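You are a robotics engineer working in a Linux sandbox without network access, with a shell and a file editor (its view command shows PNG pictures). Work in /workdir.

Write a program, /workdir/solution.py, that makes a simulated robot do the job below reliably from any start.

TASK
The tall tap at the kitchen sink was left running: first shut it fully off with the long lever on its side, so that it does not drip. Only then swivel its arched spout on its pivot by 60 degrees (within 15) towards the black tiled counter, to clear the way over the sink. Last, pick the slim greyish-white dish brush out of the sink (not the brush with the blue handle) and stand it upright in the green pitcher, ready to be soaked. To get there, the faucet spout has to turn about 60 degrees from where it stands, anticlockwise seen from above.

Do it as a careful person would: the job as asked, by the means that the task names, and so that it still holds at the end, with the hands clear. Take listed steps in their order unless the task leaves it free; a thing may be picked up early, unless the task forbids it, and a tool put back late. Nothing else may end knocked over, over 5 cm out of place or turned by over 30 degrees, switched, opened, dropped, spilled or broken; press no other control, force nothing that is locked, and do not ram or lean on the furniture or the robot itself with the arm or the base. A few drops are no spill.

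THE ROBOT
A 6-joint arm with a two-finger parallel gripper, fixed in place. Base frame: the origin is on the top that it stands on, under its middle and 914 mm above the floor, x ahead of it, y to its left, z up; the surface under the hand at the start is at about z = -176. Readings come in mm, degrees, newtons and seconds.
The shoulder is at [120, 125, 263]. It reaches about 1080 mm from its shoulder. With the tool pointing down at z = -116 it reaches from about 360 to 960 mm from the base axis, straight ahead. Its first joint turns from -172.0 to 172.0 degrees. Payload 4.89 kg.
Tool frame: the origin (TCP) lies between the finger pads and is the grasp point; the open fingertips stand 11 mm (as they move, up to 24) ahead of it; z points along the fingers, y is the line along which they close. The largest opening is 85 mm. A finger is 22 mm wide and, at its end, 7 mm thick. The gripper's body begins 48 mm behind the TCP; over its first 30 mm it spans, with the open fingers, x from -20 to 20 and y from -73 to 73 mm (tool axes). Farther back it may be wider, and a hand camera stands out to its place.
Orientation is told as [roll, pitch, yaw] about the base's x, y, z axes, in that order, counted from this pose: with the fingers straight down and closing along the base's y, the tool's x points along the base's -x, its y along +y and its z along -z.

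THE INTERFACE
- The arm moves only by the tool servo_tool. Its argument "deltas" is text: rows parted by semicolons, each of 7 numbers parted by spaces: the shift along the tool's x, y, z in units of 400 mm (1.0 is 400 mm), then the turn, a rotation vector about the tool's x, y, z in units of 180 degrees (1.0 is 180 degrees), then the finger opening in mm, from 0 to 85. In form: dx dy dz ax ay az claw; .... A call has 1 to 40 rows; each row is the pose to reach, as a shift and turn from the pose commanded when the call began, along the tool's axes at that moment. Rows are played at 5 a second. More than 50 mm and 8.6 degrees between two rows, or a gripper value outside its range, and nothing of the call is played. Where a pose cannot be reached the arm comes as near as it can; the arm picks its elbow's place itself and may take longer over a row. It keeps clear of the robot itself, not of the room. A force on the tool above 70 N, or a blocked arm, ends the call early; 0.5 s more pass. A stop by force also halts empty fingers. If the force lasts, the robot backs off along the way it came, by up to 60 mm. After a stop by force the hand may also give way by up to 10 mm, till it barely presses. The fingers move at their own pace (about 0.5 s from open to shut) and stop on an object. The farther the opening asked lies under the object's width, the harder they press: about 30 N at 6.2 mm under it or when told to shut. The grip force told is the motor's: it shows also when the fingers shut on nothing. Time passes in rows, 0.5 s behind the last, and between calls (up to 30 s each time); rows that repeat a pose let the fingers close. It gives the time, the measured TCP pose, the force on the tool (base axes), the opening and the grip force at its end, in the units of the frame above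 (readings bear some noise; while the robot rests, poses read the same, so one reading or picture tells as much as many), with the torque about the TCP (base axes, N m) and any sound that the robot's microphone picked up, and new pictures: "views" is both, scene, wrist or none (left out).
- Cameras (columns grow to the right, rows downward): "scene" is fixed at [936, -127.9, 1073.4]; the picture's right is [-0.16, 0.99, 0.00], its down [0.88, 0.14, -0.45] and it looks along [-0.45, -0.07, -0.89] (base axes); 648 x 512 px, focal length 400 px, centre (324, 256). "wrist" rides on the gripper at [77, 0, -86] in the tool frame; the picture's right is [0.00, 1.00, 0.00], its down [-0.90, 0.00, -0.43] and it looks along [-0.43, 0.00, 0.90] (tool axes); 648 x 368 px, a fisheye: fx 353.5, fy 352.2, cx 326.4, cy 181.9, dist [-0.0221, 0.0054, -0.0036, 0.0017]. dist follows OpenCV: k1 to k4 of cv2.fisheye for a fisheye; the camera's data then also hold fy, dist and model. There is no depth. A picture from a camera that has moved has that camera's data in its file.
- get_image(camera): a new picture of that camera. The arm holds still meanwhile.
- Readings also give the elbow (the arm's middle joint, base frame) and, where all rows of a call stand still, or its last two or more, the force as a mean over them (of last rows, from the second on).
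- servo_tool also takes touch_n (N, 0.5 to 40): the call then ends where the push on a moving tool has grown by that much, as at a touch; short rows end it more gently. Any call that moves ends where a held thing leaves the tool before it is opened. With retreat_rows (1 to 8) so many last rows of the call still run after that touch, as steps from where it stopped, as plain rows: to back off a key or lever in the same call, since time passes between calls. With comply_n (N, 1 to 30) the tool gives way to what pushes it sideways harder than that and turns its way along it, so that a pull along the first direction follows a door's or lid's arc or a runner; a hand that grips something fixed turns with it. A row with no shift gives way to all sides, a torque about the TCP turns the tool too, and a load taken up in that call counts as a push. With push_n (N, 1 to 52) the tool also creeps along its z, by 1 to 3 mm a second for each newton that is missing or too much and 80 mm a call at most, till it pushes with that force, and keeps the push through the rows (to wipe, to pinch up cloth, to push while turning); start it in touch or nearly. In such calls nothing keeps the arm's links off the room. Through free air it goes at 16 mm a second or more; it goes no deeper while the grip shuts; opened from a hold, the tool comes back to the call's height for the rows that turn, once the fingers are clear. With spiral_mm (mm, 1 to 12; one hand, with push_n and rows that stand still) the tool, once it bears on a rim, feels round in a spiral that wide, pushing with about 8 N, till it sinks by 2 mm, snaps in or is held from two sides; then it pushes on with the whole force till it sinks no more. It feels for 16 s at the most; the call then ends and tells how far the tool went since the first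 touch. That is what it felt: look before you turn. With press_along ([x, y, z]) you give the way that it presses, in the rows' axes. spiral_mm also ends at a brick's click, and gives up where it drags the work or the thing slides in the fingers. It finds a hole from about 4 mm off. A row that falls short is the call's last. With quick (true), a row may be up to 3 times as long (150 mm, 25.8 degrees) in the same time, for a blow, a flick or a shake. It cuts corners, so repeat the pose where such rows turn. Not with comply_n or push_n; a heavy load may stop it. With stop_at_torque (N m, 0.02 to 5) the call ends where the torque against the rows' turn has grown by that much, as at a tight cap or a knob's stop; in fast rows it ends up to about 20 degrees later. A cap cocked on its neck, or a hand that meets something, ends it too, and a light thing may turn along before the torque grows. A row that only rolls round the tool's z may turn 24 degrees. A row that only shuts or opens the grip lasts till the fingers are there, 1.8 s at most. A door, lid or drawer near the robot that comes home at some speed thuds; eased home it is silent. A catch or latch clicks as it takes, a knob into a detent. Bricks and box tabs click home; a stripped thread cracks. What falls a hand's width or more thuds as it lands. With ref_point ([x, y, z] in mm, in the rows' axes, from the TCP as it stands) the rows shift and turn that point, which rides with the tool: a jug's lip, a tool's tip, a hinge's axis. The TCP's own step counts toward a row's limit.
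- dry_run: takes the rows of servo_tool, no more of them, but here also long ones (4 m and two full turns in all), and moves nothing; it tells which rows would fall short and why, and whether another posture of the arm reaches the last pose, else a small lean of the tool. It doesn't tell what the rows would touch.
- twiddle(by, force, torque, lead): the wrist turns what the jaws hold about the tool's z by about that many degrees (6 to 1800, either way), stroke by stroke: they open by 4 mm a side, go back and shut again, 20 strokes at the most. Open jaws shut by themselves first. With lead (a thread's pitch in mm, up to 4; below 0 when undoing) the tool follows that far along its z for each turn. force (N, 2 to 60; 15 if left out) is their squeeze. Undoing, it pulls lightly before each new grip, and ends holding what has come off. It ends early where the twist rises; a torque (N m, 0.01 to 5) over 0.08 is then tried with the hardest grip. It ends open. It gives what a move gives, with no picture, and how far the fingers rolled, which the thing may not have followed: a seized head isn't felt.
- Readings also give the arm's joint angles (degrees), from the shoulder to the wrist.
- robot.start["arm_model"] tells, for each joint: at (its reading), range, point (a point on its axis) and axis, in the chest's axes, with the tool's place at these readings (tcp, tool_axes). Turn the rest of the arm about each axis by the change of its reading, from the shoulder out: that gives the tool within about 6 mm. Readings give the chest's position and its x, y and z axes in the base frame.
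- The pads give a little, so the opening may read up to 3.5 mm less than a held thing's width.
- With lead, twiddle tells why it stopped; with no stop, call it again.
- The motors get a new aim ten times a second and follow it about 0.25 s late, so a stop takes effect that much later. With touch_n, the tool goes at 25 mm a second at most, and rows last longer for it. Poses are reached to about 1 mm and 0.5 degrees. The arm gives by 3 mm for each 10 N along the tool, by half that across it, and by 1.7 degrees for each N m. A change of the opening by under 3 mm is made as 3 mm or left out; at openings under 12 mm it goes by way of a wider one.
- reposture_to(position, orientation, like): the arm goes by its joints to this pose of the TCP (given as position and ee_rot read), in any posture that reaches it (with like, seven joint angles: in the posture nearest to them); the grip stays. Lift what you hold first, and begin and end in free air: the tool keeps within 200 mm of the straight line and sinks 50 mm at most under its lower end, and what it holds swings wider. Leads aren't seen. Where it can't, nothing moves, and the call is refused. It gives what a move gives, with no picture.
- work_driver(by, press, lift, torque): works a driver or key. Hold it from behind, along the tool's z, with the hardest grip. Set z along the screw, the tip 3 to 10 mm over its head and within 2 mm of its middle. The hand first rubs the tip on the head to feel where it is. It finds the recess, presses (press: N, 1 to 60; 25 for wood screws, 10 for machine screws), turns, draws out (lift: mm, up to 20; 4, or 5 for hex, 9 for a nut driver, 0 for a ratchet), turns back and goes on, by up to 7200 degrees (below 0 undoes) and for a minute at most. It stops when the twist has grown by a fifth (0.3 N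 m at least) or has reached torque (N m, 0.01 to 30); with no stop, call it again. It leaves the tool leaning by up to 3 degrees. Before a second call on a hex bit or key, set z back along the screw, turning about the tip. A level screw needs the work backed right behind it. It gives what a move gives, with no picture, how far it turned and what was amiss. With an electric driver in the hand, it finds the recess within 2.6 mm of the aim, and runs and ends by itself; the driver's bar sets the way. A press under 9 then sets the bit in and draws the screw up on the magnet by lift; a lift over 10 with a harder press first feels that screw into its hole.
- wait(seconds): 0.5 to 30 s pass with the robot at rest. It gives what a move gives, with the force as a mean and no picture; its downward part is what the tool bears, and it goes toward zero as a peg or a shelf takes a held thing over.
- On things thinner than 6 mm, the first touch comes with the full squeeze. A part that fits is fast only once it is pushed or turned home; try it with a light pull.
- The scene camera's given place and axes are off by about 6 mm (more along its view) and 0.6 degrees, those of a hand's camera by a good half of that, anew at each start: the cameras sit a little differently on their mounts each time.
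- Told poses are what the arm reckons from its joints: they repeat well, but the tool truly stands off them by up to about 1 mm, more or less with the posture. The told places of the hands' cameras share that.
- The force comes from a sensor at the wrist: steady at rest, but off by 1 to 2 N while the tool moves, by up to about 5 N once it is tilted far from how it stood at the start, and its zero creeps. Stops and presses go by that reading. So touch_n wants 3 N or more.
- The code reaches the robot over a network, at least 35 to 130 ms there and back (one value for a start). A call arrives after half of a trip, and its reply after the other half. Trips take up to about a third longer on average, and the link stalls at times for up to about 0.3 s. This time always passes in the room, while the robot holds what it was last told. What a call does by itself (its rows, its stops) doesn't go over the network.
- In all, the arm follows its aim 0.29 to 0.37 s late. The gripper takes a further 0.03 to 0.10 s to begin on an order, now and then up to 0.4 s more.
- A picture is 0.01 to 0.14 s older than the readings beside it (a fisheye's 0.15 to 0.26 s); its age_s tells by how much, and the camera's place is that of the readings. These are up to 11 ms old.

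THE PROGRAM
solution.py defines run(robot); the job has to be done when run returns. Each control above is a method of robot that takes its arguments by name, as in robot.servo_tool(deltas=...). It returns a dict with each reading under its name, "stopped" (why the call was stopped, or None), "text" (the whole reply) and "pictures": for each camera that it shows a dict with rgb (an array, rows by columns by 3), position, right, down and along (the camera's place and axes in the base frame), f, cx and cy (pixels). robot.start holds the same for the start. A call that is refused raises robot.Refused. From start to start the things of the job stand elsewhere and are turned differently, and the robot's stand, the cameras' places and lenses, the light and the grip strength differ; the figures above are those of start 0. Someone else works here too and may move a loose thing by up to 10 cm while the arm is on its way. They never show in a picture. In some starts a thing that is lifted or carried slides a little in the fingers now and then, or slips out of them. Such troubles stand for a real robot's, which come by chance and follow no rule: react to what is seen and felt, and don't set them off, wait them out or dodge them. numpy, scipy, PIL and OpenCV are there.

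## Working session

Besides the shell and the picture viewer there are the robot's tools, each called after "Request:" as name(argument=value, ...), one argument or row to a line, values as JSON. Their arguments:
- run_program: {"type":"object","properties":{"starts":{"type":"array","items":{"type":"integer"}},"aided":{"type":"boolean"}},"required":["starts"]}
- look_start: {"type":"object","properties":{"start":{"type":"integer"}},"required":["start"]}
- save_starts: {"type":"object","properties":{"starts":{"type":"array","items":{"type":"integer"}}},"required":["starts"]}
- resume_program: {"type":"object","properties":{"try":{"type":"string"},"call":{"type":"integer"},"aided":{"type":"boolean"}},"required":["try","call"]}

Start 0 reads:
t: 0.0
position: [471.8, -48.3, 590.3]
ee_rot: [0.0, 0.0, 0.0]
wrist_force: [0.0, 0.0, 0.0]
moment: [0.0, 0.0, 0.0]
opening: 85.2
gripper_force: 0.1
joint angles: [-25.5, -9.4, 0.0, 76.9, 67.5, 90.0, -25.6]
elbow: [-0.0, 35.9, 682.0]
chest position: [-0.0, 0.0, 263.0]
chest axes: [[1.0, -0.0002, 0.0], [0.0002, 1.0, 0.0], [0.0, 0.0, 1.0]]
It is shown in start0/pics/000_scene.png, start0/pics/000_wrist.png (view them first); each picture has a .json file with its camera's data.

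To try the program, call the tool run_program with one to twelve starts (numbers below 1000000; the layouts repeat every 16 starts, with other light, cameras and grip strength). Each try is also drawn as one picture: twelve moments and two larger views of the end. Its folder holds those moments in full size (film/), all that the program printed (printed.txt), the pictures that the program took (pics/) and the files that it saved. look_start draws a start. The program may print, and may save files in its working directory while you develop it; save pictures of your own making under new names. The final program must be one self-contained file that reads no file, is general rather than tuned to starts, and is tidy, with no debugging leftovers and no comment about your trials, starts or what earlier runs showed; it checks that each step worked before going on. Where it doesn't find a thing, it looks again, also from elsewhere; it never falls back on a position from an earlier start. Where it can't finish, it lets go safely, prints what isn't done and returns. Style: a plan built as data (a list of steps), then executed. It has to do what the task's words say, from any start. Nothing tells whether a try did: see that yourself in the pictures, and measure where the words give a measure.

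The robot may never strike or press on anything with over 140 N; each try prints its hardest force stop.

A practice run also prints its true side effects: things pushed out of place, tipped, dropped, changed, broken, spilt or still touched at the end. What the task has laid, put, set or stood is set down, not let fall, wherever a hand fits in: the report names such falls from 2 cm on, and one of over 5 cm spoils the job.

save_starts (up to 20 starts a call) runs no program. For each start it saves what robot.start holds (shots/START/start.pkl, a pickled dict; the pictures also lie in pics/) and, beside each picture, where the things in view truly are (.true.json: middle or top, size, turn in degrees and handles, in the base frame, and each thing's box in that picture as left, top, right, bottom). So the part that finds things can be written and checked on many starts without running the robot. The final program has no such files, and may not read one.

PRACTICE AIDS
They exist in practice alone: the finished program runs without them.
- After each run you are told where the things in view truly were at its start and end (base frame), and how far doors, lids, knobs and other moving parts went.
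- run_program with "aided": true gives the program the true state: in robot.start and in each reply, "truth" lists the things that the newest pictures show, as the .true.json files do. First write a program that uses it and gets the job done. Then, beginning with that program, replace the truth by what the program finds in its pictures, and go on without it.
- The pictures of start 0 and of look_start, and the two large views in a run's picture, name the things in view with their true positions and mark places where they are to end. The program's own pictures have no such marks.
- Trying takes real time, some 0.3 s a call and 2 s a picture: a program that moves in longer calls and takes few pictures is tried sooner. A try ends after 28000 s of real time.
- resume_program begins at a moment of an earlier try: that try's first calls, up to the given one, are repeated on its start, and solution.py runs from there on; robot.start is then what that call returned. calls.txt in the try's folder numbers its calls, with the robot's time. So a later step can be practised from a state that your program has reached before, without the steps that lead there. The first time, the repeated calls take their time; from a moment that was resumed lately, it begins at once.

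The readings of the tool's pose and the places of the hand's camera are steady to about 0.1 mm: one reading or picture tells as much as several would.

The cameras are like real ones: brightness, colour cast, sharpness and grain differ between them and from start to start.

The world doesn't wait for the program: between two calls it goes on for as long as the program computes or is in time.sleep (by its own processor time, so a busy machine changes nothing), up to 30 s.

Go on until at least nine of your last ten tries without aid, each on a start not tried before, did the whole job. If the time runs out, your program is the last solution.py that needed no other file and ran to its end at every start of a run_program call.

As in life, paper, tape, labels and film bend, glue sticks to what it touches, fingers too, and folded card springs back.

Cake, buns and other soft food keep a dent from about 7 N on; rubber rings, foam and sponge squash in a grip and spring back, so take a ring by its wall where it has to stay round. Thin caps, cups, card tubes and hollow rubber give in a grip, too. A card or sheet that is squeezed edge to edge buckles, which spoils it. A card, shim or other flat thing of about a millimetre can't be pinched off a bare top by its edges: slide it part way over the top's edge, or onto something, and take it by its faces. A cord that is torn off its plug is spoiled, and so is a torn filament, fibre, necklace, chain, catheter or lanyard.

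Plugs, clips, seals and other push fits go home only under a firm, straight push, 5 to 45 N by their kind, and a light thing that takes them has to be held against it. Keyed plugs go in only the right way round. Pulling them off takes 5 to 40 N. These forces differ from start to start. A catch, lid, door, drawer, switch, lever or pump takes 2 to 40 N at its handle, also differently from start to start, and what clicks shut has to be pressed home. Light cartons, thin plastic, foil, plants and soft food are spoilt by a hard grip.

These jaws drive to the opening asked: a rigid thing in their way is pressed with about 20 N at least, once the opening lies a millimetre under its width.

```bash
cd /workdir; ls -laR . | head -50; cat start0/pics/*.json; nproc; free -g; python3 -V; python3 -c "import cv2, scipy, numpy; print(cv2.__version__, scipy.__version__, numpy.__version__)"; pip list 2>/dev/null
```

```text
.:
total 16
drwxr-xr-x  4 agent agent 4096 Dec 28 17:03 .
drwxr-xr-x 22 root  root  4096 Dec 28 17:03 ..
drwxr-xr-x  2 agent agent 4096 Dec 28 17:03 pics
drwxr-xr-x  3 agent agent 4096 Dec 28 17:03 start0

./pics:
total 8
drwxr-xr-x 2 agent agent 4096 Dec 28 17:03 .
drwxr-xr-x 4 agent agent 4096 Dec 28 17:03 ..

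./start0:
total 12
drwxr-xr-x 3 agent agent 4096 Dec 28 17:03 .
drwxr-xr-x 4 agent agent 4096 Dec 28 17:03 ..
drwxr-xr-x 2 agent agent 4096 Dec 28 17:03 pics

./start0/pics:
total 932
drwxr-xr-x 2 agent agent   4096 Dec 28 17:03 .
drwxr-xr-x 3 agent agent   4096 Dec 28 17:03 ..
-rw-r--r-- 1 agent agent    195 Jan  1  1970 000_scene.json
-rw-r--r-- 1 agent agent 598017 Jan  1  1970 000_scene.png
-rw-r--r-- 1 agent agent    266 Jan  1  1970 000_wrist.json
-rw-r--r-- 1 agent agent 333711 Jan  1  1970 000_wrist.png
{"position": [936.0, -127.9, 1073.4], "right": [-0.1585, 0.9874, 0.0], "down": [0.8808, 0.1414, -0.452], "along": [-0.4463, -0.0716, -0.892], "f": 400.2, "cx": 324.0, "cy": 256.0, "age_s": 0.081}{"position": [393.7, -48.2, 676.1], "right": [-0.002, 1.0, 0.0008], "down": [0.903, 0.0015, 0.4297], "along": [0.4297, 0.0016, -0.903], "f": 353.5, "cx": 326.4, "cy": 181.9, "fy": 352.2, "dist": [-0.0221, 0.0054, -0.0036, 0.0017], "model": "fisheye", "age_s": 0.235}2
               total        used        free      shared  buff/cache   available
Mem:               3           0           3           0           0           3
Swap:              0           0           0
Python 3.13.15
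4.12.0 1.16.1 2.3.5
```

View /workdir/start0/pics/000_scene.png

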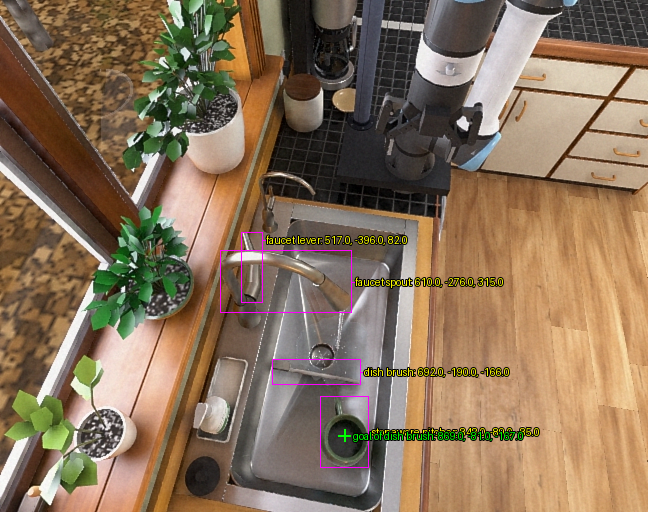

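View /workdir/start0/pics/000_wrist.png

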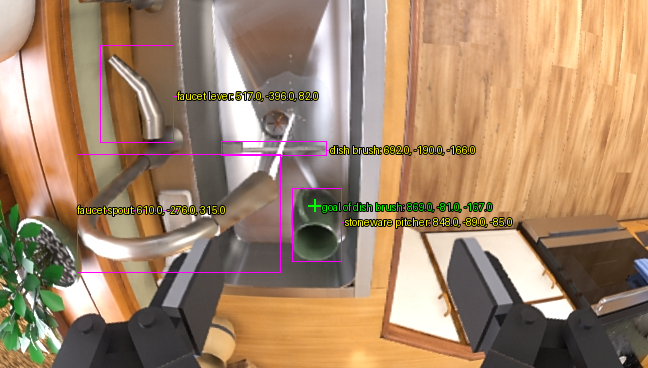

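Request:
save_starts(
  starts=[0,1,2,3,4,5,6,7,8,9,10,11,12,13,14,15],
)

```text
shots/0: start.pkl, pics/000_scene.true.json, pics/000_wrist.true.json
shots/1: start.pkl, pics/000_scene.true.json, pics/000_wrist.true.json
shots/2: start.pkl, pics/000_scene.true.json, pics/000_wrist.true.json
shots/3: start.pkl, pics/000_scene.true.json, pics/000_wrist.true.json
shots/4: start.pkl, pics/000_scene.true.json, pics/000_wrist.true.json
shots/5: start.pkl, pics/000_scene.true.json, pics/000_wrist.true.json
shots/6: start.pkl, pics/000_scene.true.json, pics/000_wrist.true.json
shots/7: start.pkl, pics/000_scene.true.json, pics/000_wrist.true.json
shots/8: start.pkl, pics/000_scene.true.json, pics/000_wrist.true.json
shots/9: start.pkl, pics/000_scene.true.json, pics/000_wrist.true.json
shots/10: start.pkl, pics/000_scene.true.json, pics/000_wrist.true.json
shots/11: start.pkl, pics/000_scene.true.json, pics/000_wrist.true.json
shots/12: start.pkl, pics/000_scene.true.json, pics/000_wrist.true.json
shots/13: start.pkl, pics/000_scene.true.json, pics/000_wrist.true.json
shots/14: start.pkl, pics/000_scene.true.json, pics/000_wrist.true.json
shots/15: start.pkl, pics/000_scene.true.json, pics/000_wrist.true.json
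```

```bash
cd /workdir; ls -R shots/0; cat shots/0/pics/000_scene.true.json; echo; cat shots/0/pics/000_wrist.true.json; echo; python3 -c "
import pickle
d=pickle.load(open('shots/0/start.pkl','rb'))
for k,v in d.items():
    if k=='pictures':
        for c,p in v.items():
            print(c,{kk:(vv if kk!='rgb' else vv.shape) for kk,vv in p.items()})
    else: print(k,':',v)
"
```

```text
shots/0:
pics
start.pkl

shots/0/pics:
000_scene.json
000_scene.png
000_scene.true.json
000_wrist.json
000_wrist.png
000_wrist.true.json
{"time_s": 0.0, "things": [{"name": "faucet lever", "centre": [517.0, -396.0, 82.0], "handles": [[440.0, -418.0, 104.0]], "moves": "turns", "axis": [1.0, 0.0, 0.0], "pivot": [580.0, -390.0, 75.0], "now": 45.0, "shut_open": [0.0, 45.0], "box": [241, 232, 262, 302]}, {"name": "faucet spout", "centre": [610.0, -276.0, 315.0], "handles": [[610.0, -285.0, 400.0]], "moves": "turns", "axis": [0.0, 0.0, 1.0], "pivot": [610.0, -390.0, 5.0], "now": 0.0, "shut_open": [0.0, 60.0], "box": [220, 250, 351, 312]}, {"name": "dish brush", "centre": [692.0, -190.0, -166.0], "size": [24.0, 28.0, 269.0], "yaw": -90.0, "tilt": 88, "foot_top_z": [-182.0, -150.0], "box": [272, 359, 360, 384]}, {"name": "stoneware pitcher", "centre": [848.0, -89.0, -85.0], "size": [173.0, 122.0, 181.0], "yaw": -159.0, "tilt": 0, "foot_top_z": [-176.0, 5.0], "box": [320, 396, 368, 467]}]}
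{"time_s": 0.0, "things": [{"name": "faucet lever", "centre": [517.0, -396.0, 82.0], "handles": [[440.0, -418.0, 104.0]], "moves": "turns", "axis": [1.0, 0.0, 0.0], "pivot": [580.0, -390.0, 75.0], "now": 45.0, "shut_open": [0.0, 45.0], "box": [100, 45, 173, 142]}, {"name": "faucet spout", "centre": [610.0, -276.0, 315.0], "handles": [[610.0, -285.0, 400.0]], "moves": "turns", "axis": [0.0, 0.0, 1.0], "pivot": [610.0, -390.0, 5.0], "now": 0.0, "shut_open": [0.0, 60.0], "box": [77, 154, 280, 272]}, {"name": "dish brush", "centre": [692.0, -190.0, -166.0], "size": [24.0, 28.0, 269.0], "yaw": -90.0, "tilt": 88, "foot_top_z": [-182.0, -150.0], "box": [221, 141, 326, 155]}, {"name": "stoneware pitcher", "centre": [848.0, -89.0, -85.0], "size": [173.0, 122.0, 181.0], "yaw": -159.0, "tilt": 0, "foot_top_z": [-176.0, 5.0], "box": [292, 188, 341, 261]}]}
stopped : None
text : t: 0.0
position: [471.8, -48.3, 590.3]
ee_rot: [0.0, 0.0, 0.0]
wrist_force: [0.0, 0.0, 0.0]
moment: [0.0, 0.0, 0.0]
opening: 85.2
gripper_force: 0.1
joint angles: [-25.5, -9.4, 0.0, 76.9, 67.5, 90.0, -25.6]
elbow: [-0.0, 35.9, 682.0]
chest position: [-0.0, 0.0, 263.0]
chest axes: [[1.0, -0.0002, 0.0], [0.0002, 1.0, 0.0], [0.0, 0.0, 1.0]]
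t : 0.0
position : [471.8, -48.3, 590.3]
ee_rot : [0.0, 0.0, 0.0]
wrist_force : [0.0, 0.0, 0.0]
moment : [0.0, 0.0, 0.0]
opening : 85.2
gripper_force : 0.1
joint angles : [-25.5, -9.4, 0.0, 76.9, 67.5, 90.0, -25.6]
elbow : [-0.0, 35.9, 682.0]
chest position : [-0.0, 0.0, 263.0]
chest axes : [[1.0, -0.0002, 0.0], [0.0002, 1.0, 0.0], [0.0, 0.0, 1.0]]
scene {'position': array([ 936. , -127.9, 1073.4]), 'right': array([-0.1585,  0.9874,  0.    ]), 'down': array([ 0.8808,  0.1414, -0.452 ]), 'along': array([-0.4463, -0.0716, -0.892 ]), 'f': 400.2, 'cx': 324.0, 'cy': 256.0, 'age_s': 0.081, 'rgb': (512, 648, 3)}
wrist {'position': array([393.7, -48.2, 676.1]), 'right': array([-2.e-03,  1.e+00,  8.e-04]), 'down': array([0.903 , 0.0015, 0.4297]), 'along': array([ 0.4297,  0.0016, -0.903 ]), 'f': 353.5, 'cx': 326.4, 'cy': 181.9, 'fy': 352.2, 'dist': array([-0.0221,  0.0054, -0.0036,  0.0017]), 'model': 'fisheye', 'age_s': 0.235, 'rgb': (368, 648, 3)}
arm_model : {'at': [-25.54, -9.43, 0.0, 76.91, 67.48, 90.0, -25.57], 'range': [[-170.0, 170.0], [-95.0, 112.0], [0.0, 0.0], [2.0, 164.0], [-66.0, 273.0], [-170.0, 170.0], [-175.0, 175.0]], 'point': [[60.0, 0.0, 0.0], [119.5, 124.5, 0.0], [119.5, 124.5, 0.0], [0.2, 36.3, 419.3], [326.9, -119.8, 569.4], [381.7, -5.2, 569.4], [471.9, -48.3, 469.4]], 'axis': [[0.0, 0.0, 1.0], [0.4312, 0.9023, 0.0], [0.0, 0.0, 0.0], [0.4312, 0.9023, 0.0], [-0.4312, -0.9023, 0.0], [-0.9023, 0.4312, 0.0002], [-0.0001, 0.0002, -1.0]], 'slides': [False, False, False, False, False, False, False], 'tcp': [471.9, -48.3, 327.3], 'tool_axes': [[-1.0, -0.0005, 0.0001], [-0.0005, 1.0, 0.0002], [-0.0001, 0.0002, -1.0]]}
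```

```bash
cd /workdir; python3 -c "
import pickle,json
for s in range(16):
    d=pickle.load(open(f'shots/{s}/start.pkl','rb'))
    print('==',s,d['position'],d['ee_rot'],d['joint angles'],d['chest position'], d['scene']['position'],d['scene']['along'],d['scene']['f'],d['wrist']['f'])
    seen={}
    for c in ['scene','wrist']:
        for t in json.load(open(f'shots/{s}/pics/000_{c}.true.json'))['things']:
            t.pop('box');seen[t['name']]=t
    for t in seen.values(): print('  ',{k:v for k,v in t.items() if k not in ('moves',)})
"
python3 -c "
from PIL import Image
for c,(w,h) in dict(scene=(648,512),wrist=(648,368)).items():
  for g in range(4):
    im=Image.new('RGB',(w*2,h*2))
    for i in range(4):
        im.paste(Image.open(f'/workdir/shots/{g*4+i}/pics/000_{c}.png'),((i%2)*w,(i//2)*h))
    im.save(f'/workdir/pics/m_{c}_{g}.png')
"
```

```text
Traceback (most recent call last):
  File "<string>", line 5, in <module>
    print('==',s,d['position'],d['ee_rot'],d['joint angles'],d['chest position'], d['scene']['position'],d['scene']['along'],d['scene']['f'],d['wrist']['f'])
                                                                                  ~^^^^^^^^^
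KeyError: 'scene'
```

View /workdir/pics/m_scene_0.png

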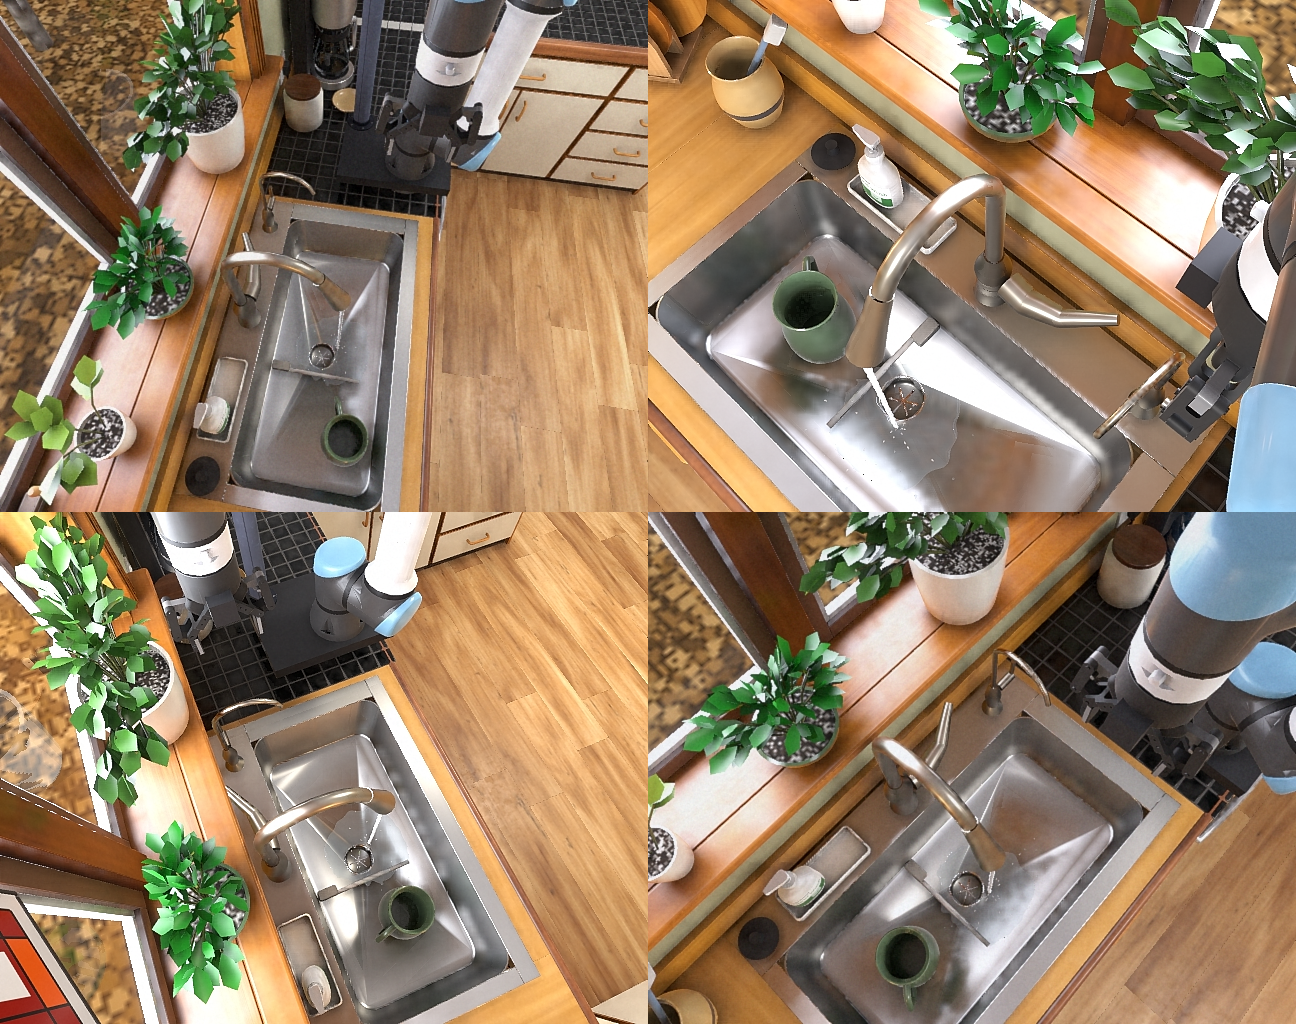

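View /workdir/pics/m_wrist_0.png

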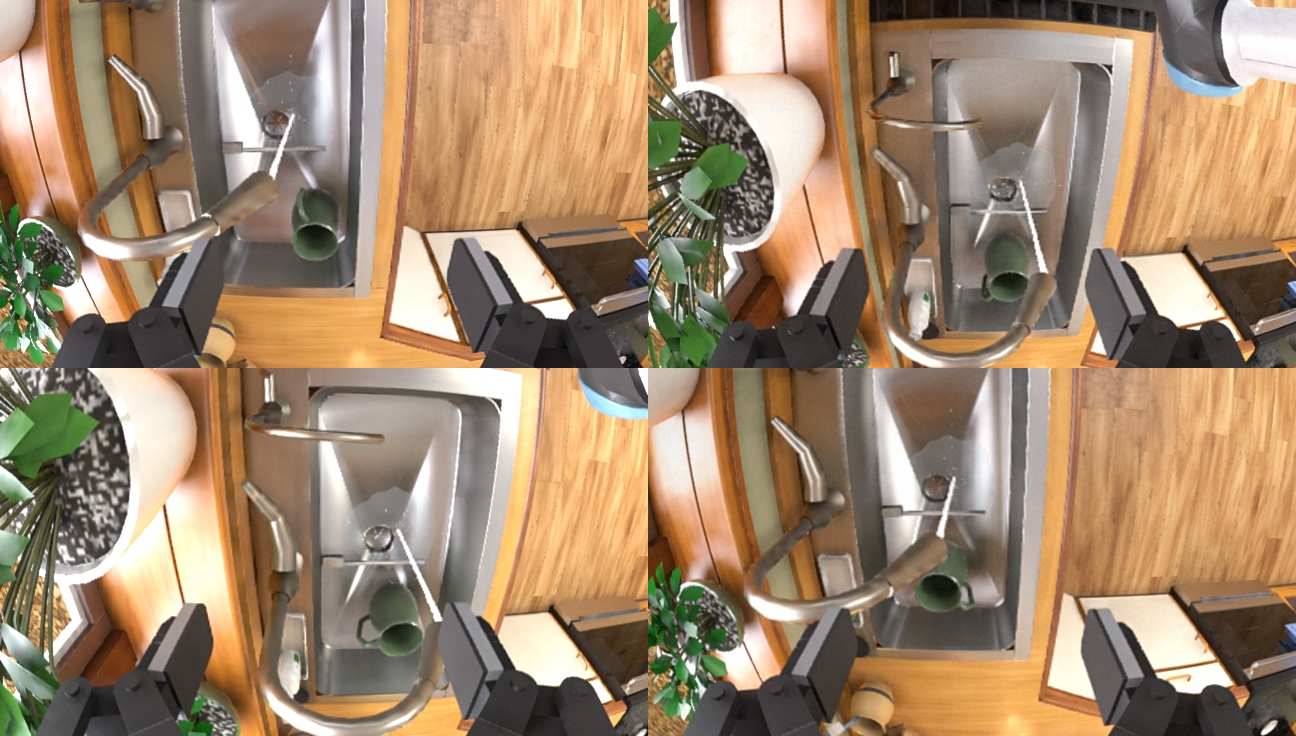

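```bash
cd /workdir; python3 -c "
import pickle,json
for s in range(16):
    d=pickle.load(open(f'shots/{s}/start.pkl','rb'))
    p=d['pictures']
    print('==',s,d['position'],d['ee_rot'],d['joint angles'],d['chest position'], p['scene']['position'],p['scene']['along'],p['scene']['f'],p['wrist']['f'])
    seen={}
    for c in ['scene','wrist']:
        for t in json.load(open(f'shots/{s}/pics/000_{c}.true.json'))['things']:
            t.pop('box');seen[t['name']]=t
    for t in seen.values(): print('  ',*[v for k,v in t.items() if k not in ('moves',)])
"
```

```text
== 0 [471.8, -48.3, 590.3] [0.0, 0.0, 0.0] [-25.5, -9.4, 0.0, 76.9, 67.5, 90.0, -25.6] [-0.0, 0.0, 263.0] [ 936.  -127.9 1073.4] [-0.4463 -0.0716 -0.892 ] 400.2 353.5
   faucet lever [517.0, -396.0, 82.0] [[440.0, -418.0, 104.0]] [1.0, 0.0, 0.0] [580.0, -390.0, 75.0] 45.0 [0.0, 45.0]
   faucet spout [610.0, -276.0, 315.0] [[610.0, -285.0, 400.0]] [0.0, 0.0, 1.0] [610.0, -390.0, 5.0] 0.0 [0.0, 60.0]
   dish brush [692.0, -190.0, -166.0] [24.0, 28.0, 269.0] -90.0 88 [-182.0, -150.0]
   stoneware pitcher [848.0, -89.0, -85.0] [173.0, 122.0, 181.0] -159.0 0 [-176.0, 5.0]
== 1 [290.6, -257.6, 593.7] [0.0, -0.1, 0.0] [-71.0, -18.5, 0.0, 82.9, 64.4, 89.9, -71.0] [0.1, -0.0, 262.9] [ 317.5  -32.9 1081.6] [ 0.2859 -0.3209 -0.9029] 703.4 353.5Traceback (most recent call last):
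  File "<string>", line 10, in <module>
    t.pop('box');seen[t['name']]=t
    ~~~~~^^^^^^^
KeyError: 'box'
```

View /workdir/pics/m_scene_1.png

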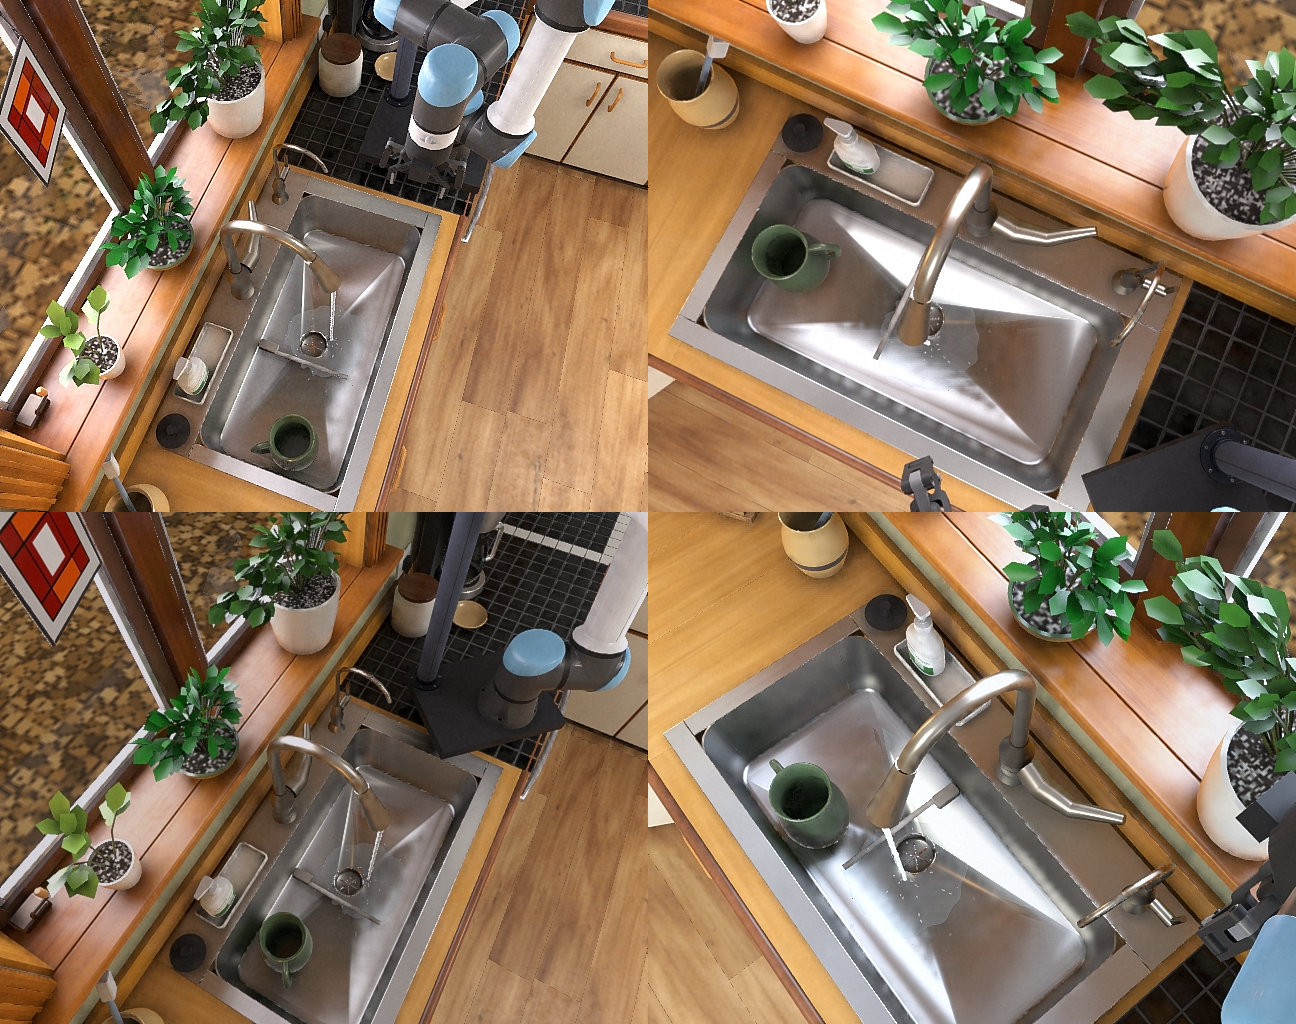

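View /workdir/pics/m_scene_2.png

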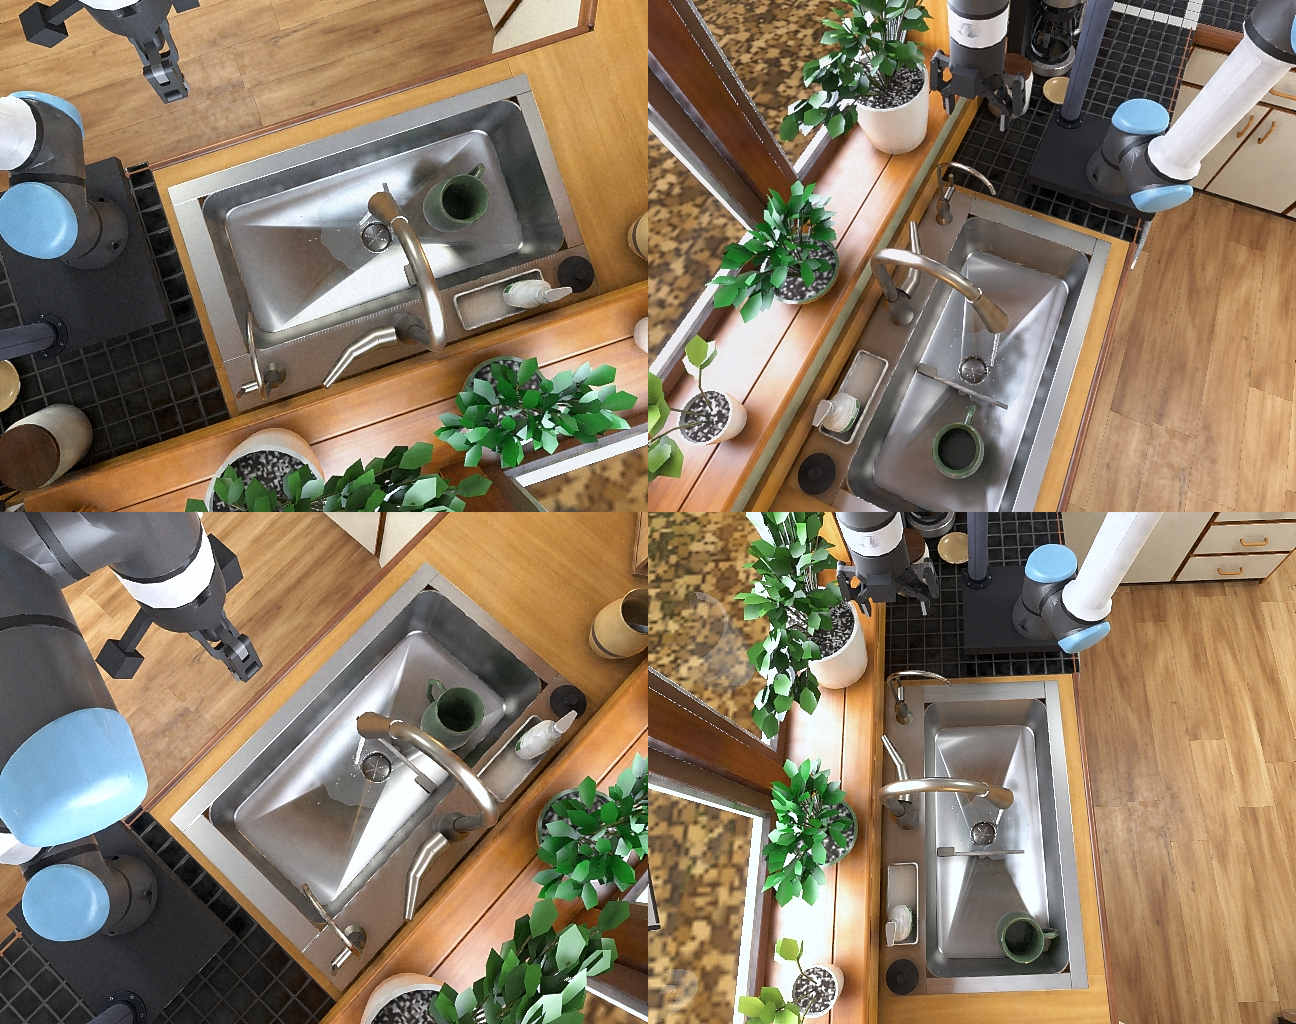

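View /workdir/pics/m_scene_3.png

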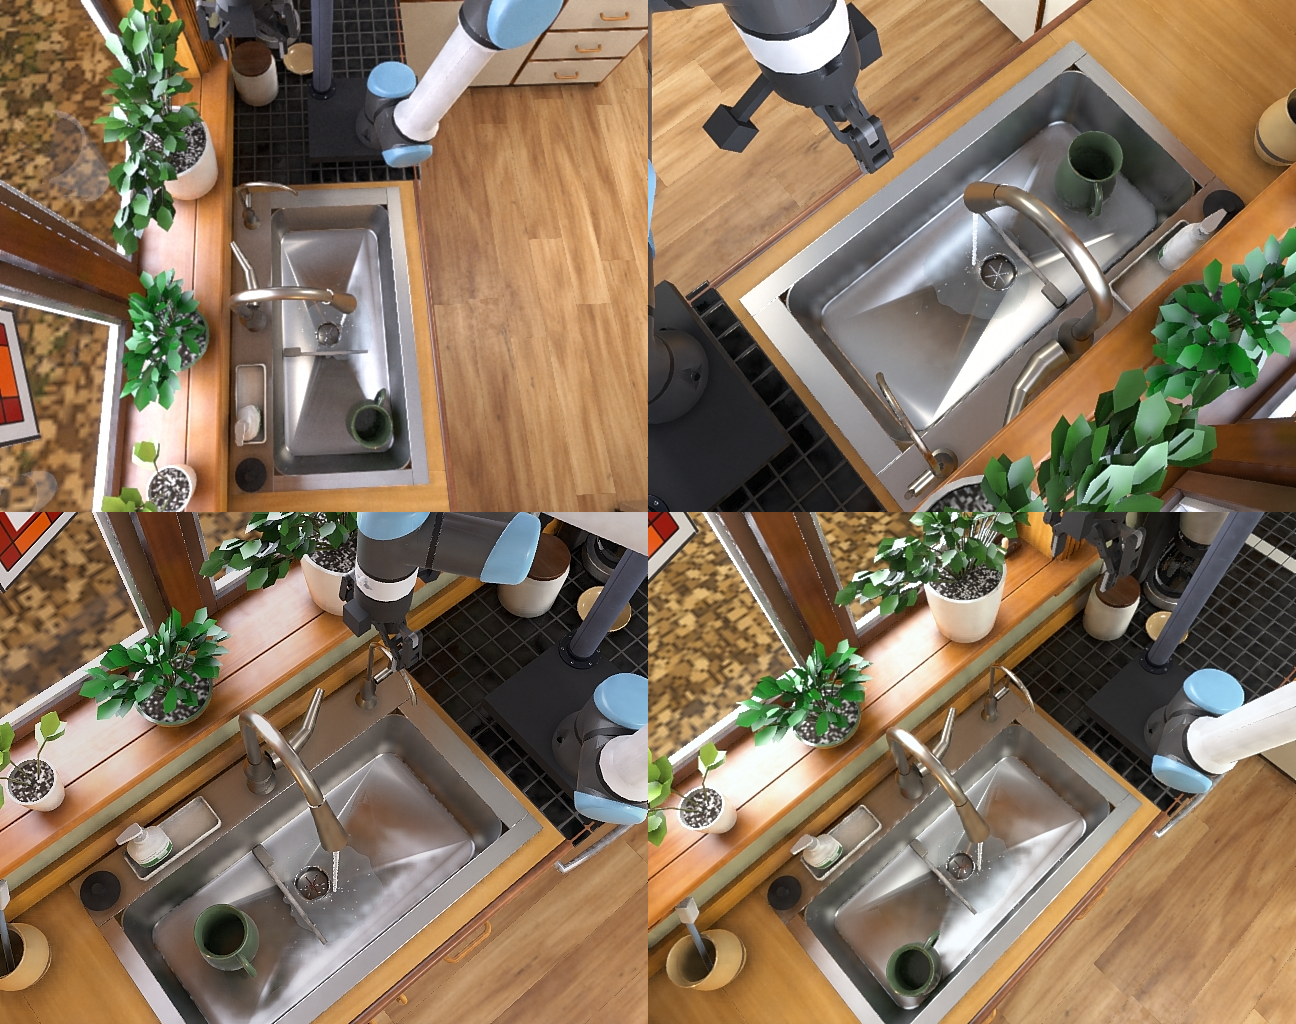

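```bash
cd /workdir; python3 -c "
import pickle,json
for s in range(16):
    d=pickle.load(open(f'shots/{s}/start.pkl','rb'))
    p=d['pictures']
    print('==',s,d['position'],d['ee_rot'],d['joint angles'], p['scene']['position'],p['scene']['f'],p['wrist']['f'])
    seen={}
    for c in ['scene','wrist']:
        for t in json.load(open(f'shots/{s}/pics/000_{c}.true.json'))['things']:
            t.pop('box',0);seen[t['name']]=t
    for t in seen.values(): print('  ',*[v for k,v in t.items() if k not in ('moves','shut_open','size')])
"
```

```text
== 0 [471.8, -48.3, 590.3] [0.0, 0.0, 0.0] [-25.5, -9.4, 0.0, 76.9, 67.5, 90.0, -25.6] [ 936.  -127.9 1073.4] 400.2 353.5
   faucet lever [517.0, -396.0, 82.0] [[440.0, -418.0, 104.0]] [1.0, 0.0, 0.0] [580.0, -390.0, 75.0] 45.0
   faucet spout [610.0, -276.0, 315.0] [[610.0, -285.0, 400.0]] [0.0, 0.0, 1.0] [610.0, -390.0, 5.0] 0.0
   dish brush [692.0, -190.0, -166.0] -90.0 88 [-182.0, -150.0]
   stoneware pitcher [848.0, -89.0, -85.0] -159.0 0 [-176.0, 5.0]
== 1 [290.6, -257.6, 593.7] [0.0, -0.1, 0.0] [-71.0, -18.5, 0.0, 82.9, 64.4, 89.9, -71.0] [ 317.5  -32.9 1081.6] 703.4 353.5
   faucet lever [517.0, -396.0, 82.0] [[440.0, -418.0, 104.0]] [1.0, 0.0, 0.0] [580.0, -390.0, 75.0] 45.0
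   faucet spout [610.0, -276.0, 315.0] [[610.0, -285.0, 400.0]] [0.0, 0.0, 1.0] [610.0, -390.0, 5.0] 0.0
   dish brush [692.0, -190.0, -166.0] -90.0 88 [-182.0, -150.0]
   stoneware pitcher [846.0, -184.0, -85.0] -41.0 0 [-176.0, 5.0]
   jade plant [301.0, -495.0, 492.0] -90.0 0 [310.0, 674.0]
   sink window right sash [292.0, -618.0, 718.0] [0.0, 0.0, -1.0] [35.0, -632.0, 308.0] 0.0
   sink window right crank [110.0, -555.0, 355.0] [[121.0, -555.0, 364.0]] [0.0, 0.0, -1.0] [85.0, -555.0, 330.0] 0.0
== 2 [356.7, -311.9, 542.4] [0.0, 0.0, 0.0] [-64.5, -9.3, 0.0, 84.2, 74.9, 90.0, -64.5] [ 803.9 -340.7 1091.5] 443.9 353.5
   faucet lever [517.0, -396.0, 82.0] [[440.0, -418.0, 104.0]] [1.0, 0.0, 0.0] [580.0, -390.0, 75.0] 45.0
   faucet spout [610.0, -276.0, 315.0] [[610.0, -285.0, 400.0]] [0.0, 0.0, 1.0] [610.0, -390.0, 5.0] 0.0
   dish brush [692.0, -190.0, -166.0] -90.0 88 [-182.0, -150.0]
   stoneware pitcher [823.0, -160.0, -85.0] -72.0 0 [-176.0, 5.0]
   jade plant [301.0, -495.0, 492.0] -90.0 0 [310.0, 674.0]
   sink window right sash [292.0, -618.0, 718.0] [0.0, 0.0, -1.0] [35.0, -632.0, 308.0] 0.0
   sink window right crank [110.0, -555.0, 355.0] [[121.0, -555.0, 364.0]] [0.0, 0.0, -1.0] [85.0, -555.0, 330.0] 0.0
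   mint plant [681.0, -500.0, 412.0] -90.0 0 [310.0, 514.0]
== 3 [475.3, -83.9, 597.0] [-0.1, 0.1, -0.1] [-29.8, -7.8, 0.0, 74.5, 66.6, 90.1, -29.7] [ 751.7  -53.5 1112.4] 531.4 353.5
   faucet lever [517.0, -396.0, 82.0] [[440.0, -418.0, 104.0]] [1.0, 0.0, 0.0] [580.0, -390.0, 75.0] 45.0
   faucet spout [610.0, -276.0, 315.0] [[610.0, -285.0, 400.0]] [0.0, 0.0, 1.0] [610.0, -390.0, 5.0] 0.0
   dish brush [692.0, -190.0, -166.0] -90.0 88 [-182.0, -150.0]
   stoneware pitcher [849.0, -150.0, -85.0] 51.0 0 [-176.0, 5.0]
== 4 [495.6, -19.4, 543.4] [0.0, 0.0, 0.1] [-20.4, -8.6, 0.0, 83.5, 75.0, 90.0, -20.5] [1091.9    8.3 1412.9] 567.9 353.5
   faucet lever [517.0, -396.0, 82.0] [[440.0, -418.0, 104.0]] [1.0, 0.0, 0.0] [580.0, -390.0, 75.0] 45.0
   faucet spout [610.0, -276.0, 315.0] [[610.0, -285.0, 400.0]] [0.0, 0.0, 1.0] [610.0, -390.0, 5.0] 0.0
   dish brush [692.0, -190.0, -166.0] -90.0 88 [-182.0, -150.0]
   stoneware pitcher [935.0, -148.0, -85.0] -58.0 0 [-176.0, 5.0]
== 5 [342.0, -319.0, 535.0] [-0.1, -0.1, -0.2] [-66.9, -10.3, 0.0, 86.2, 75.9, 90.0, -66.7] [ 269.7 -452.5 1161. ] 606.5 353.5
   faucet lever [85.0, -646.0, 82.0] [[15.0, -607.0, 104.0]] [0.71, -0.71, 0.0] [134.0, -686.0, 75.0] 45.0
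   faucet spout [236.0, -627.0, 315.0] [[230.0, -633.0, 400.0]] [0.0, 0.0, 1.0] [156.0, -707.0, 5.0] 0.0
   dish brush [355.0, -624.0, -166.0] -135.0 88 [-182.0, -150.0]
   stoneware pitcher [518.0, -777.0, -85.0] 171.0 0 [-176.0, 5.0]
== 6 [464.4, 12.0, 532.4] [0.0, 0.0, 0.0] [-17.6, -13.3, 0.0, 88.8, 75.5, 90.0, -17.6] [ 662.6 -660.1 1129.4] 481.4 353.5
   faucet lever [85.0, -575.0, 82.0] [[15.0, -536.0, 104.0]] [0.71, -0.71, 0.0] [134.0, -615.0, 75.0] 45.0
   faucet spout [236.0, -556.0, 315.0] [[230.0, -562.0, 400.0]] [0.0, 0.0, 1.0] [156.0, -636.0, 5.0] 0.0
   dish brush [355.0, -553.0, -166.0] -135.0 88 [-182.0, -150.0]
   stoneware pitcher [472.0, -716.0, -85.0] -10.0 0 [-176.0, 5.0]
== 7 [257.7, -290.1, 633.0] [0.0, -0.1, 0.0] [-78.2, -15.2, 0.0, 74.2, 59.0, 89.9, -78.2] [ 317.2  -53.9 1150.4] 703.4 353.5
   faucet lever [517.0, -396.0, 82.0] [[440.0, -418.0, 104.0]] [1.0, 0.0, 0.0] [580.0, -390.0, 75.0] 45.0
   faucet spout [610.0, -276.0, 315.0] [[610.0, -285.0, 400.0]] [0.0, 0.0, 1.0] [610.0, -390.0, 5.0] 0.0
   dish brush [692.0, -190.0, -166.0] -90.0 88 [-182.0, -150.0]
   stoneware pitcher [828.0, -71.0, -85.0] 5.0 0 [-176.0, 5.0]
   jade plant [301.0, -495.0, 492.0] -90.0 0 [310.0, 674.0]
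   sink window right sash [292.0, -618.0, 718.0] [0.0, 0.0, -1.0] [35.0, -632.0, 308.0] 0.0
   sink window right crank [110.0, -555.0, 355.0] [[121.0, -555.0, 364.0]] [0.0, 0.0, -1.0] [85.0, -555.0, 330.0] 0.0
== 8 [384.1, 57.2, 611.0] [0.1, 0.1, 0.1] [-14.1, -19.5, 0.0, 80.6, 60.9, 89.9, -14.2] [ 460.4 -224.6 1159.5] 530.6 353.5
   faucet lever [517.0, -396.0, 82.0] [[440.0, -418.0, 104.0]] [1.0, 0.0, 0.0] [580.0, -390.0, 75.0] 45.0
   faucet spout [610.0, -276.0, 315.0] [[610.0, -285.0, 400.0]] [0.0, 0.0, 1.0] [610.0, -390.0, 5.0] 0.0
   dish brush [692.0, -190.0, -166.0] -90.0 88 [-182.0, -150.0]
   stoneware pitcher [845.0, -152.0, -85.0] 40.0 0 [-176.0, 5.0]
== 9 [387.2, -273.8, 532.1] [0.0, 0.0, 0.0] [-58.2, -10.2, 0.0, 86.5, 76.3, 90.0, -58.2] [ 865.8  -88.8 1070. ] 430.6 353.5
   faucet lever [517.0, -396.0, 82.0] [[440.0, -418.0, 104.0]] [1.0, 0.0, 0.0] [580.0, -390.0, 75.0] 45.0
   faucet spout [610.0, -276.0, 315.0] [[610.0, -285.0, 400.0]] [0.0, 0.0, 1.0] [610.0, -390.0, 5.0] 0.0
   dish brush [692.0, -190.0, -166.0] -90.0 88 [-182.0, -150.0]
   stoneware pitcher [824.0, -138.0, -85.0] 180.0 0 [-176.0, 5.0]
   jade plant [301.0, -495.0, 492.0] -90.0 0 [310.0, 674.0]
   mint plant [681.0, -500.0, 412.0] -90.0 0 [310.0, 514.0]
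   sink window right sash [292.0, -618.0, 718.0] [0.0, 0.0, -1.0] [35.0, -632.0, 308.0] 0.0
   sink window right crank [110.0, -555.0, 355.0] [[121.0, -555.0, 364.0]] [0.0, 0.0, -1.0] [85.0, -555.0, 330.0] 0.0
== 10 [474.5, 1.5, 599.0] [0.0, -0.1, 0.0] [-18.6, -9.0, 0.0, 75.2, 66.3, 90.0, -18.7] [ 395.3 -244.9 1118. ] 514.7 353.5
   faucet lever [517.0, -396.0, 82.0] [[440.0, -418.0, 104.0]] [1.0, 0.0, 0.0] [580.0, -390.0, 75.0] 45.0
   faucet spout [610.0, -276.0, 315.0] [[610.0, -285.0, 400.0]] [0.0, 0.0, 1.0] [610.0, -390.0, 5.0] 0.0
   dish brush [692.0, -190.0, -166.0] -90.0 88 [-182.0, -150.0]
   stoneware pitcher [836.0, -216.0, -85.0] 75.0 0 [-176.0, 5.0]
== 11 [347.4, -322.9, 555.9] [0.0, 0.0, 0.0] [-66.4, -8.6, 0.0, 81.6, 73.0, 90.0, -66.4] [ 783.4 -210.9 1146.1] 416.9 353.5
   faucet lever [517.0, -396.0, 82.0] [[440.0, -418.0, 104.0]] [1.0, 0.0, 0.0] [580.0, -390.0, 75.0] 45.0
   faucet spout [610.0, -276.0, 315.0] [[610.0, -285.0, 400.0]] [0.0, 0.0, 1.0] [610.0, -390.0, 5.0] 0.0
   dish brush [692.0, -190.0, -166.0] -90.0 88 [-182.0, -150.0]
   stoneware pitcher [930.0, -73.0, -85.0] 95.0 0 [-176.0, 5.0]
   jade plant [301.0, -495.0, 492.0] -90.0 0 [310.0, 674.0]
   sink window right sash [292.0, -618.0, 718.0] [0.0, 0.0, -1.0] [35.0, -632.0, 308.0] 0.0
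   sink window right crank [110.0, -555.0, 355.0] [[121.0, -555.0, 364.0]] [0.0, 0.0, -1.0] [85.0, -555.0, 330.0] 0.0
   mint plant [681.0, -500.0, 412.0] -90.0 0 [310.0, 514.0]
== 12 [248.9, -297.9, 634.7] [0.0, -0.1, -0.1] [-80.0, -14.9, 0.0, 73.7, 58.8, 89.9, -79.9] [ 776.3 -208.3 1207.8] 419.1 353.5
   faucet lever [517.0, -396.0, 82.0] [[440.0, -418.0, 104.0]] [1.0, 0.0, 0.0] [580.0, -390.0, 75.0] 45.0
   faucet spout [610.0, -276.0, 315.0] [[610.0, -285.0, 400.0]] [0.0, 0.0, 1.0] [610.0, -390.0, 5.0] 0.0
   dish brush [692.0, -190.0, -166.0] -90.0 88 [-182.0, -150.0]
   stoneware pitcher [884.0, -69.0, -85.0] 152.0 0 [-176.0, 5.0]
   jade plant [301.0, -495.0, 492.0] -90.0 0 [310.0, 674.0]
   sink window right sash [292.0, -618.0, 718.0] [0.0, 0.0, -1.0] [35.0, -632.0, 308.0] 0.0
   sink window right crank [110.0, -555.0, 355.0] [[121.0, -555.0, 364.0]] [0.0, 0.0, -1.0] [85.0, -555.0, 330.0] 0.0
== 13 [463.0, -102.5, 586.0] [0.0, 0.0, 0.0] [-33.0, -9.5, 0.0, 77.7, 68.2, 90.0, -33.0] [ 374.1 -395.  1114.7] 624.6 353.5
   faucet lever [517.0, -396.0, 82.0] [[440.0, -418.0, 104.0]] [1.0, 0.0, 0.0] [580.0, -390.0, 75.0] 45.0
   faucet spout [610.0, -276.0, 315.0] [[610.0, -285.0, 400.0]] [0.0, 0.0, 1.0] [610.0, -390.0, 5.0] 0.0
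   dish brush [692.0, -190.0, -166.0] -90.0 88 [-182.0, -150.0]
   stoneware pitcher [888.0, -177.0, -85.0] -126.0 0 [-176.0, 5.0]
   jade plant [301.0, -495.0, 492.0] -90.0 0 [310.0, 674.0]
== 14 [433.7, -267.5, 547.9] [-0.1, 0.0, 0.0] [-52.5, -5.3, 0.0, 80.0, 74.8, 90.0, -52.5] [ 819.5  100.3 1414.6] 703.4 353.5
   faucet lever [517.0, -396.0, 82.0] [[440.0, -418.0, 104.0]] [1.0, 0.0, 0.0] [580.0, -390.0, 75.0] 45.0
   faucet spout [610.0, -276.0, 315.0] [[610.0, -285.0, 400.0]] [0.0, 0.0, 1.0] [610.0, -390.0, 5.0] 0.0
   dish brush [692.0, -190.0, -166.0] -90.0 88 [-182.0, -150.0]
   stoneware pitcher [861.0, -163.0, -85.0] 90.0 0 [-176.0, 5.0]
   jade plant [301.0, -495.0, 492.0] -90.0 0 [310.0, 674.0]
   mint plant [681.0, -500.0, 412.0] -90.0 0 [310.0, 514.0]
   sink window right sash [292.0, -618.0, 718.0] [0.0, 0.0, -1.0] [35.0, -632.0, 308.0] 0.0
== 15 [296.4, -249.8, 636.7] [0.0, 0.0, 0.0] [-69.5, -15.8, 0.0, 74.0, 58.2, 90.0, -69.5] [ 775.2   18.2 1144.5] 461.9 353.5
   faucet lever [517.0, -396.0, 82.0] [[440.0, -418.0, 104.0]] [1.0, 0.0, 0.0] [580.0, -390.0, 75.0] 45.0
   faucet spout [610.0, -276.0, 315.0] [[610.0, -285.0, 400.0]] [0.0, 0.0, 1.0] [610.0, -390.0, 5.0] 0.0
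   dish brush [692.0, -190.0, -166.0] -90.0 88 [-182.0, -150.0]
   stoneware pitcher [880.0, -68.0, -85.0] -167.0 0 [-176.0, 5.0]
   jade plant [301.0, -495.0, 492.0] -90.0 0 [310.0, 674.0]
   sink window right sash [292.0, -618.0, 718.0] [0.0, 0.0, -1.0] [35.0, -632.0, 308.0] 0.0
```

Request:
save_starts(
  starts=[16,17,18,19,20,21,22,23,24,25,26,27,28,29,30,31,37,38,53,54],
)

```text
shots/16: start.pkl, pics/000_scene.true.json, pics/000_wrist.true.json
shots/17: start.pkl, pics/000_scene.true.json, pics/000_wrist.true.json
shots/18: start.pkl, pics/000_scene.true.json, pics/000_wrist.true.json
shots/19: start.pkl, pics/000_scene.true.json, pics/000_wrist.true.json
shots/20: start.pkl, pics/000_scene.true.json, pics/000_wrist.true.json
shots/21: start.pkl, pics/000_scene.true.json, pics/000_wrist.true.json
shots/22: start.pkl, pics/000_scene.true.json, pics/000_wrist.true.json
shots/23: start.pkl, pics/000_scene.true.json, pics/000_wrist.true.json
shots/24: start.pkl, pics/000_scene.true.json, pics/000_wrist.true.json
shots/25: start.pkl, pics/000_scene.true.json, pics/000_wrist.true.json
shots/26: start.pkl, pics/000_scene.true.json, pics/000_wrist.true.json
shots/27: start.pkl, pics/000_scene.true.json, pics/000_wrist.true.json
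shots/28: start.pkl, pics/000_scene.true.json, pics/000_wrist.true.json
shots/29: start.pkl, pics/000_scene.true.json, pics/000_wrist.true.json
shots/30: start.pkl, pics/000_scene.true.json, pics/000_wrist.true.json
shots/31: start.pkl, pics/000_scene.true.json, pics/000_wrist.true.json
shots/37: start.pkl, pics/000_scene.true.json, pics/000_wrist.true.json
shots/38: start.pkl, pics/000_scene.true.json, pics/000_wrist.true.json
shots/53: start.pkl, pics/000_scene.true.json, pics/000_wrist.true.json
shots/54: start.pkl, pics/000_scene.true.json, pics/000_wrist.true.json
```

Request:
look_start(
  start=5,
)

```text
t: 0.0
position: [342.0, -319.0, 535.0]
ee_rot: [-0.1, -0.1, -0.2]
wrist_force: [0.0, 0.0, 0.0]
moment: [0.0, 0.0, 0.0]
opening: 85.1
gripper_force: 0.0
joint angles: [-66.9, -10.3, 0.0, 86.2, 75.9, 90.0, -66.7]
elbow: [36.1, 73.0, 680.9]
chest position: [-0.0, 0.1, 262.9]
chest axes: [[1.0, 0.0, 0.0], [0.0, 1.0, 0.0], [0.0, 0.0, 1.0]]
pictures: runs/003_start5/pics/000_scene.png, runs/003_start5/pics/000_wrist.png
```

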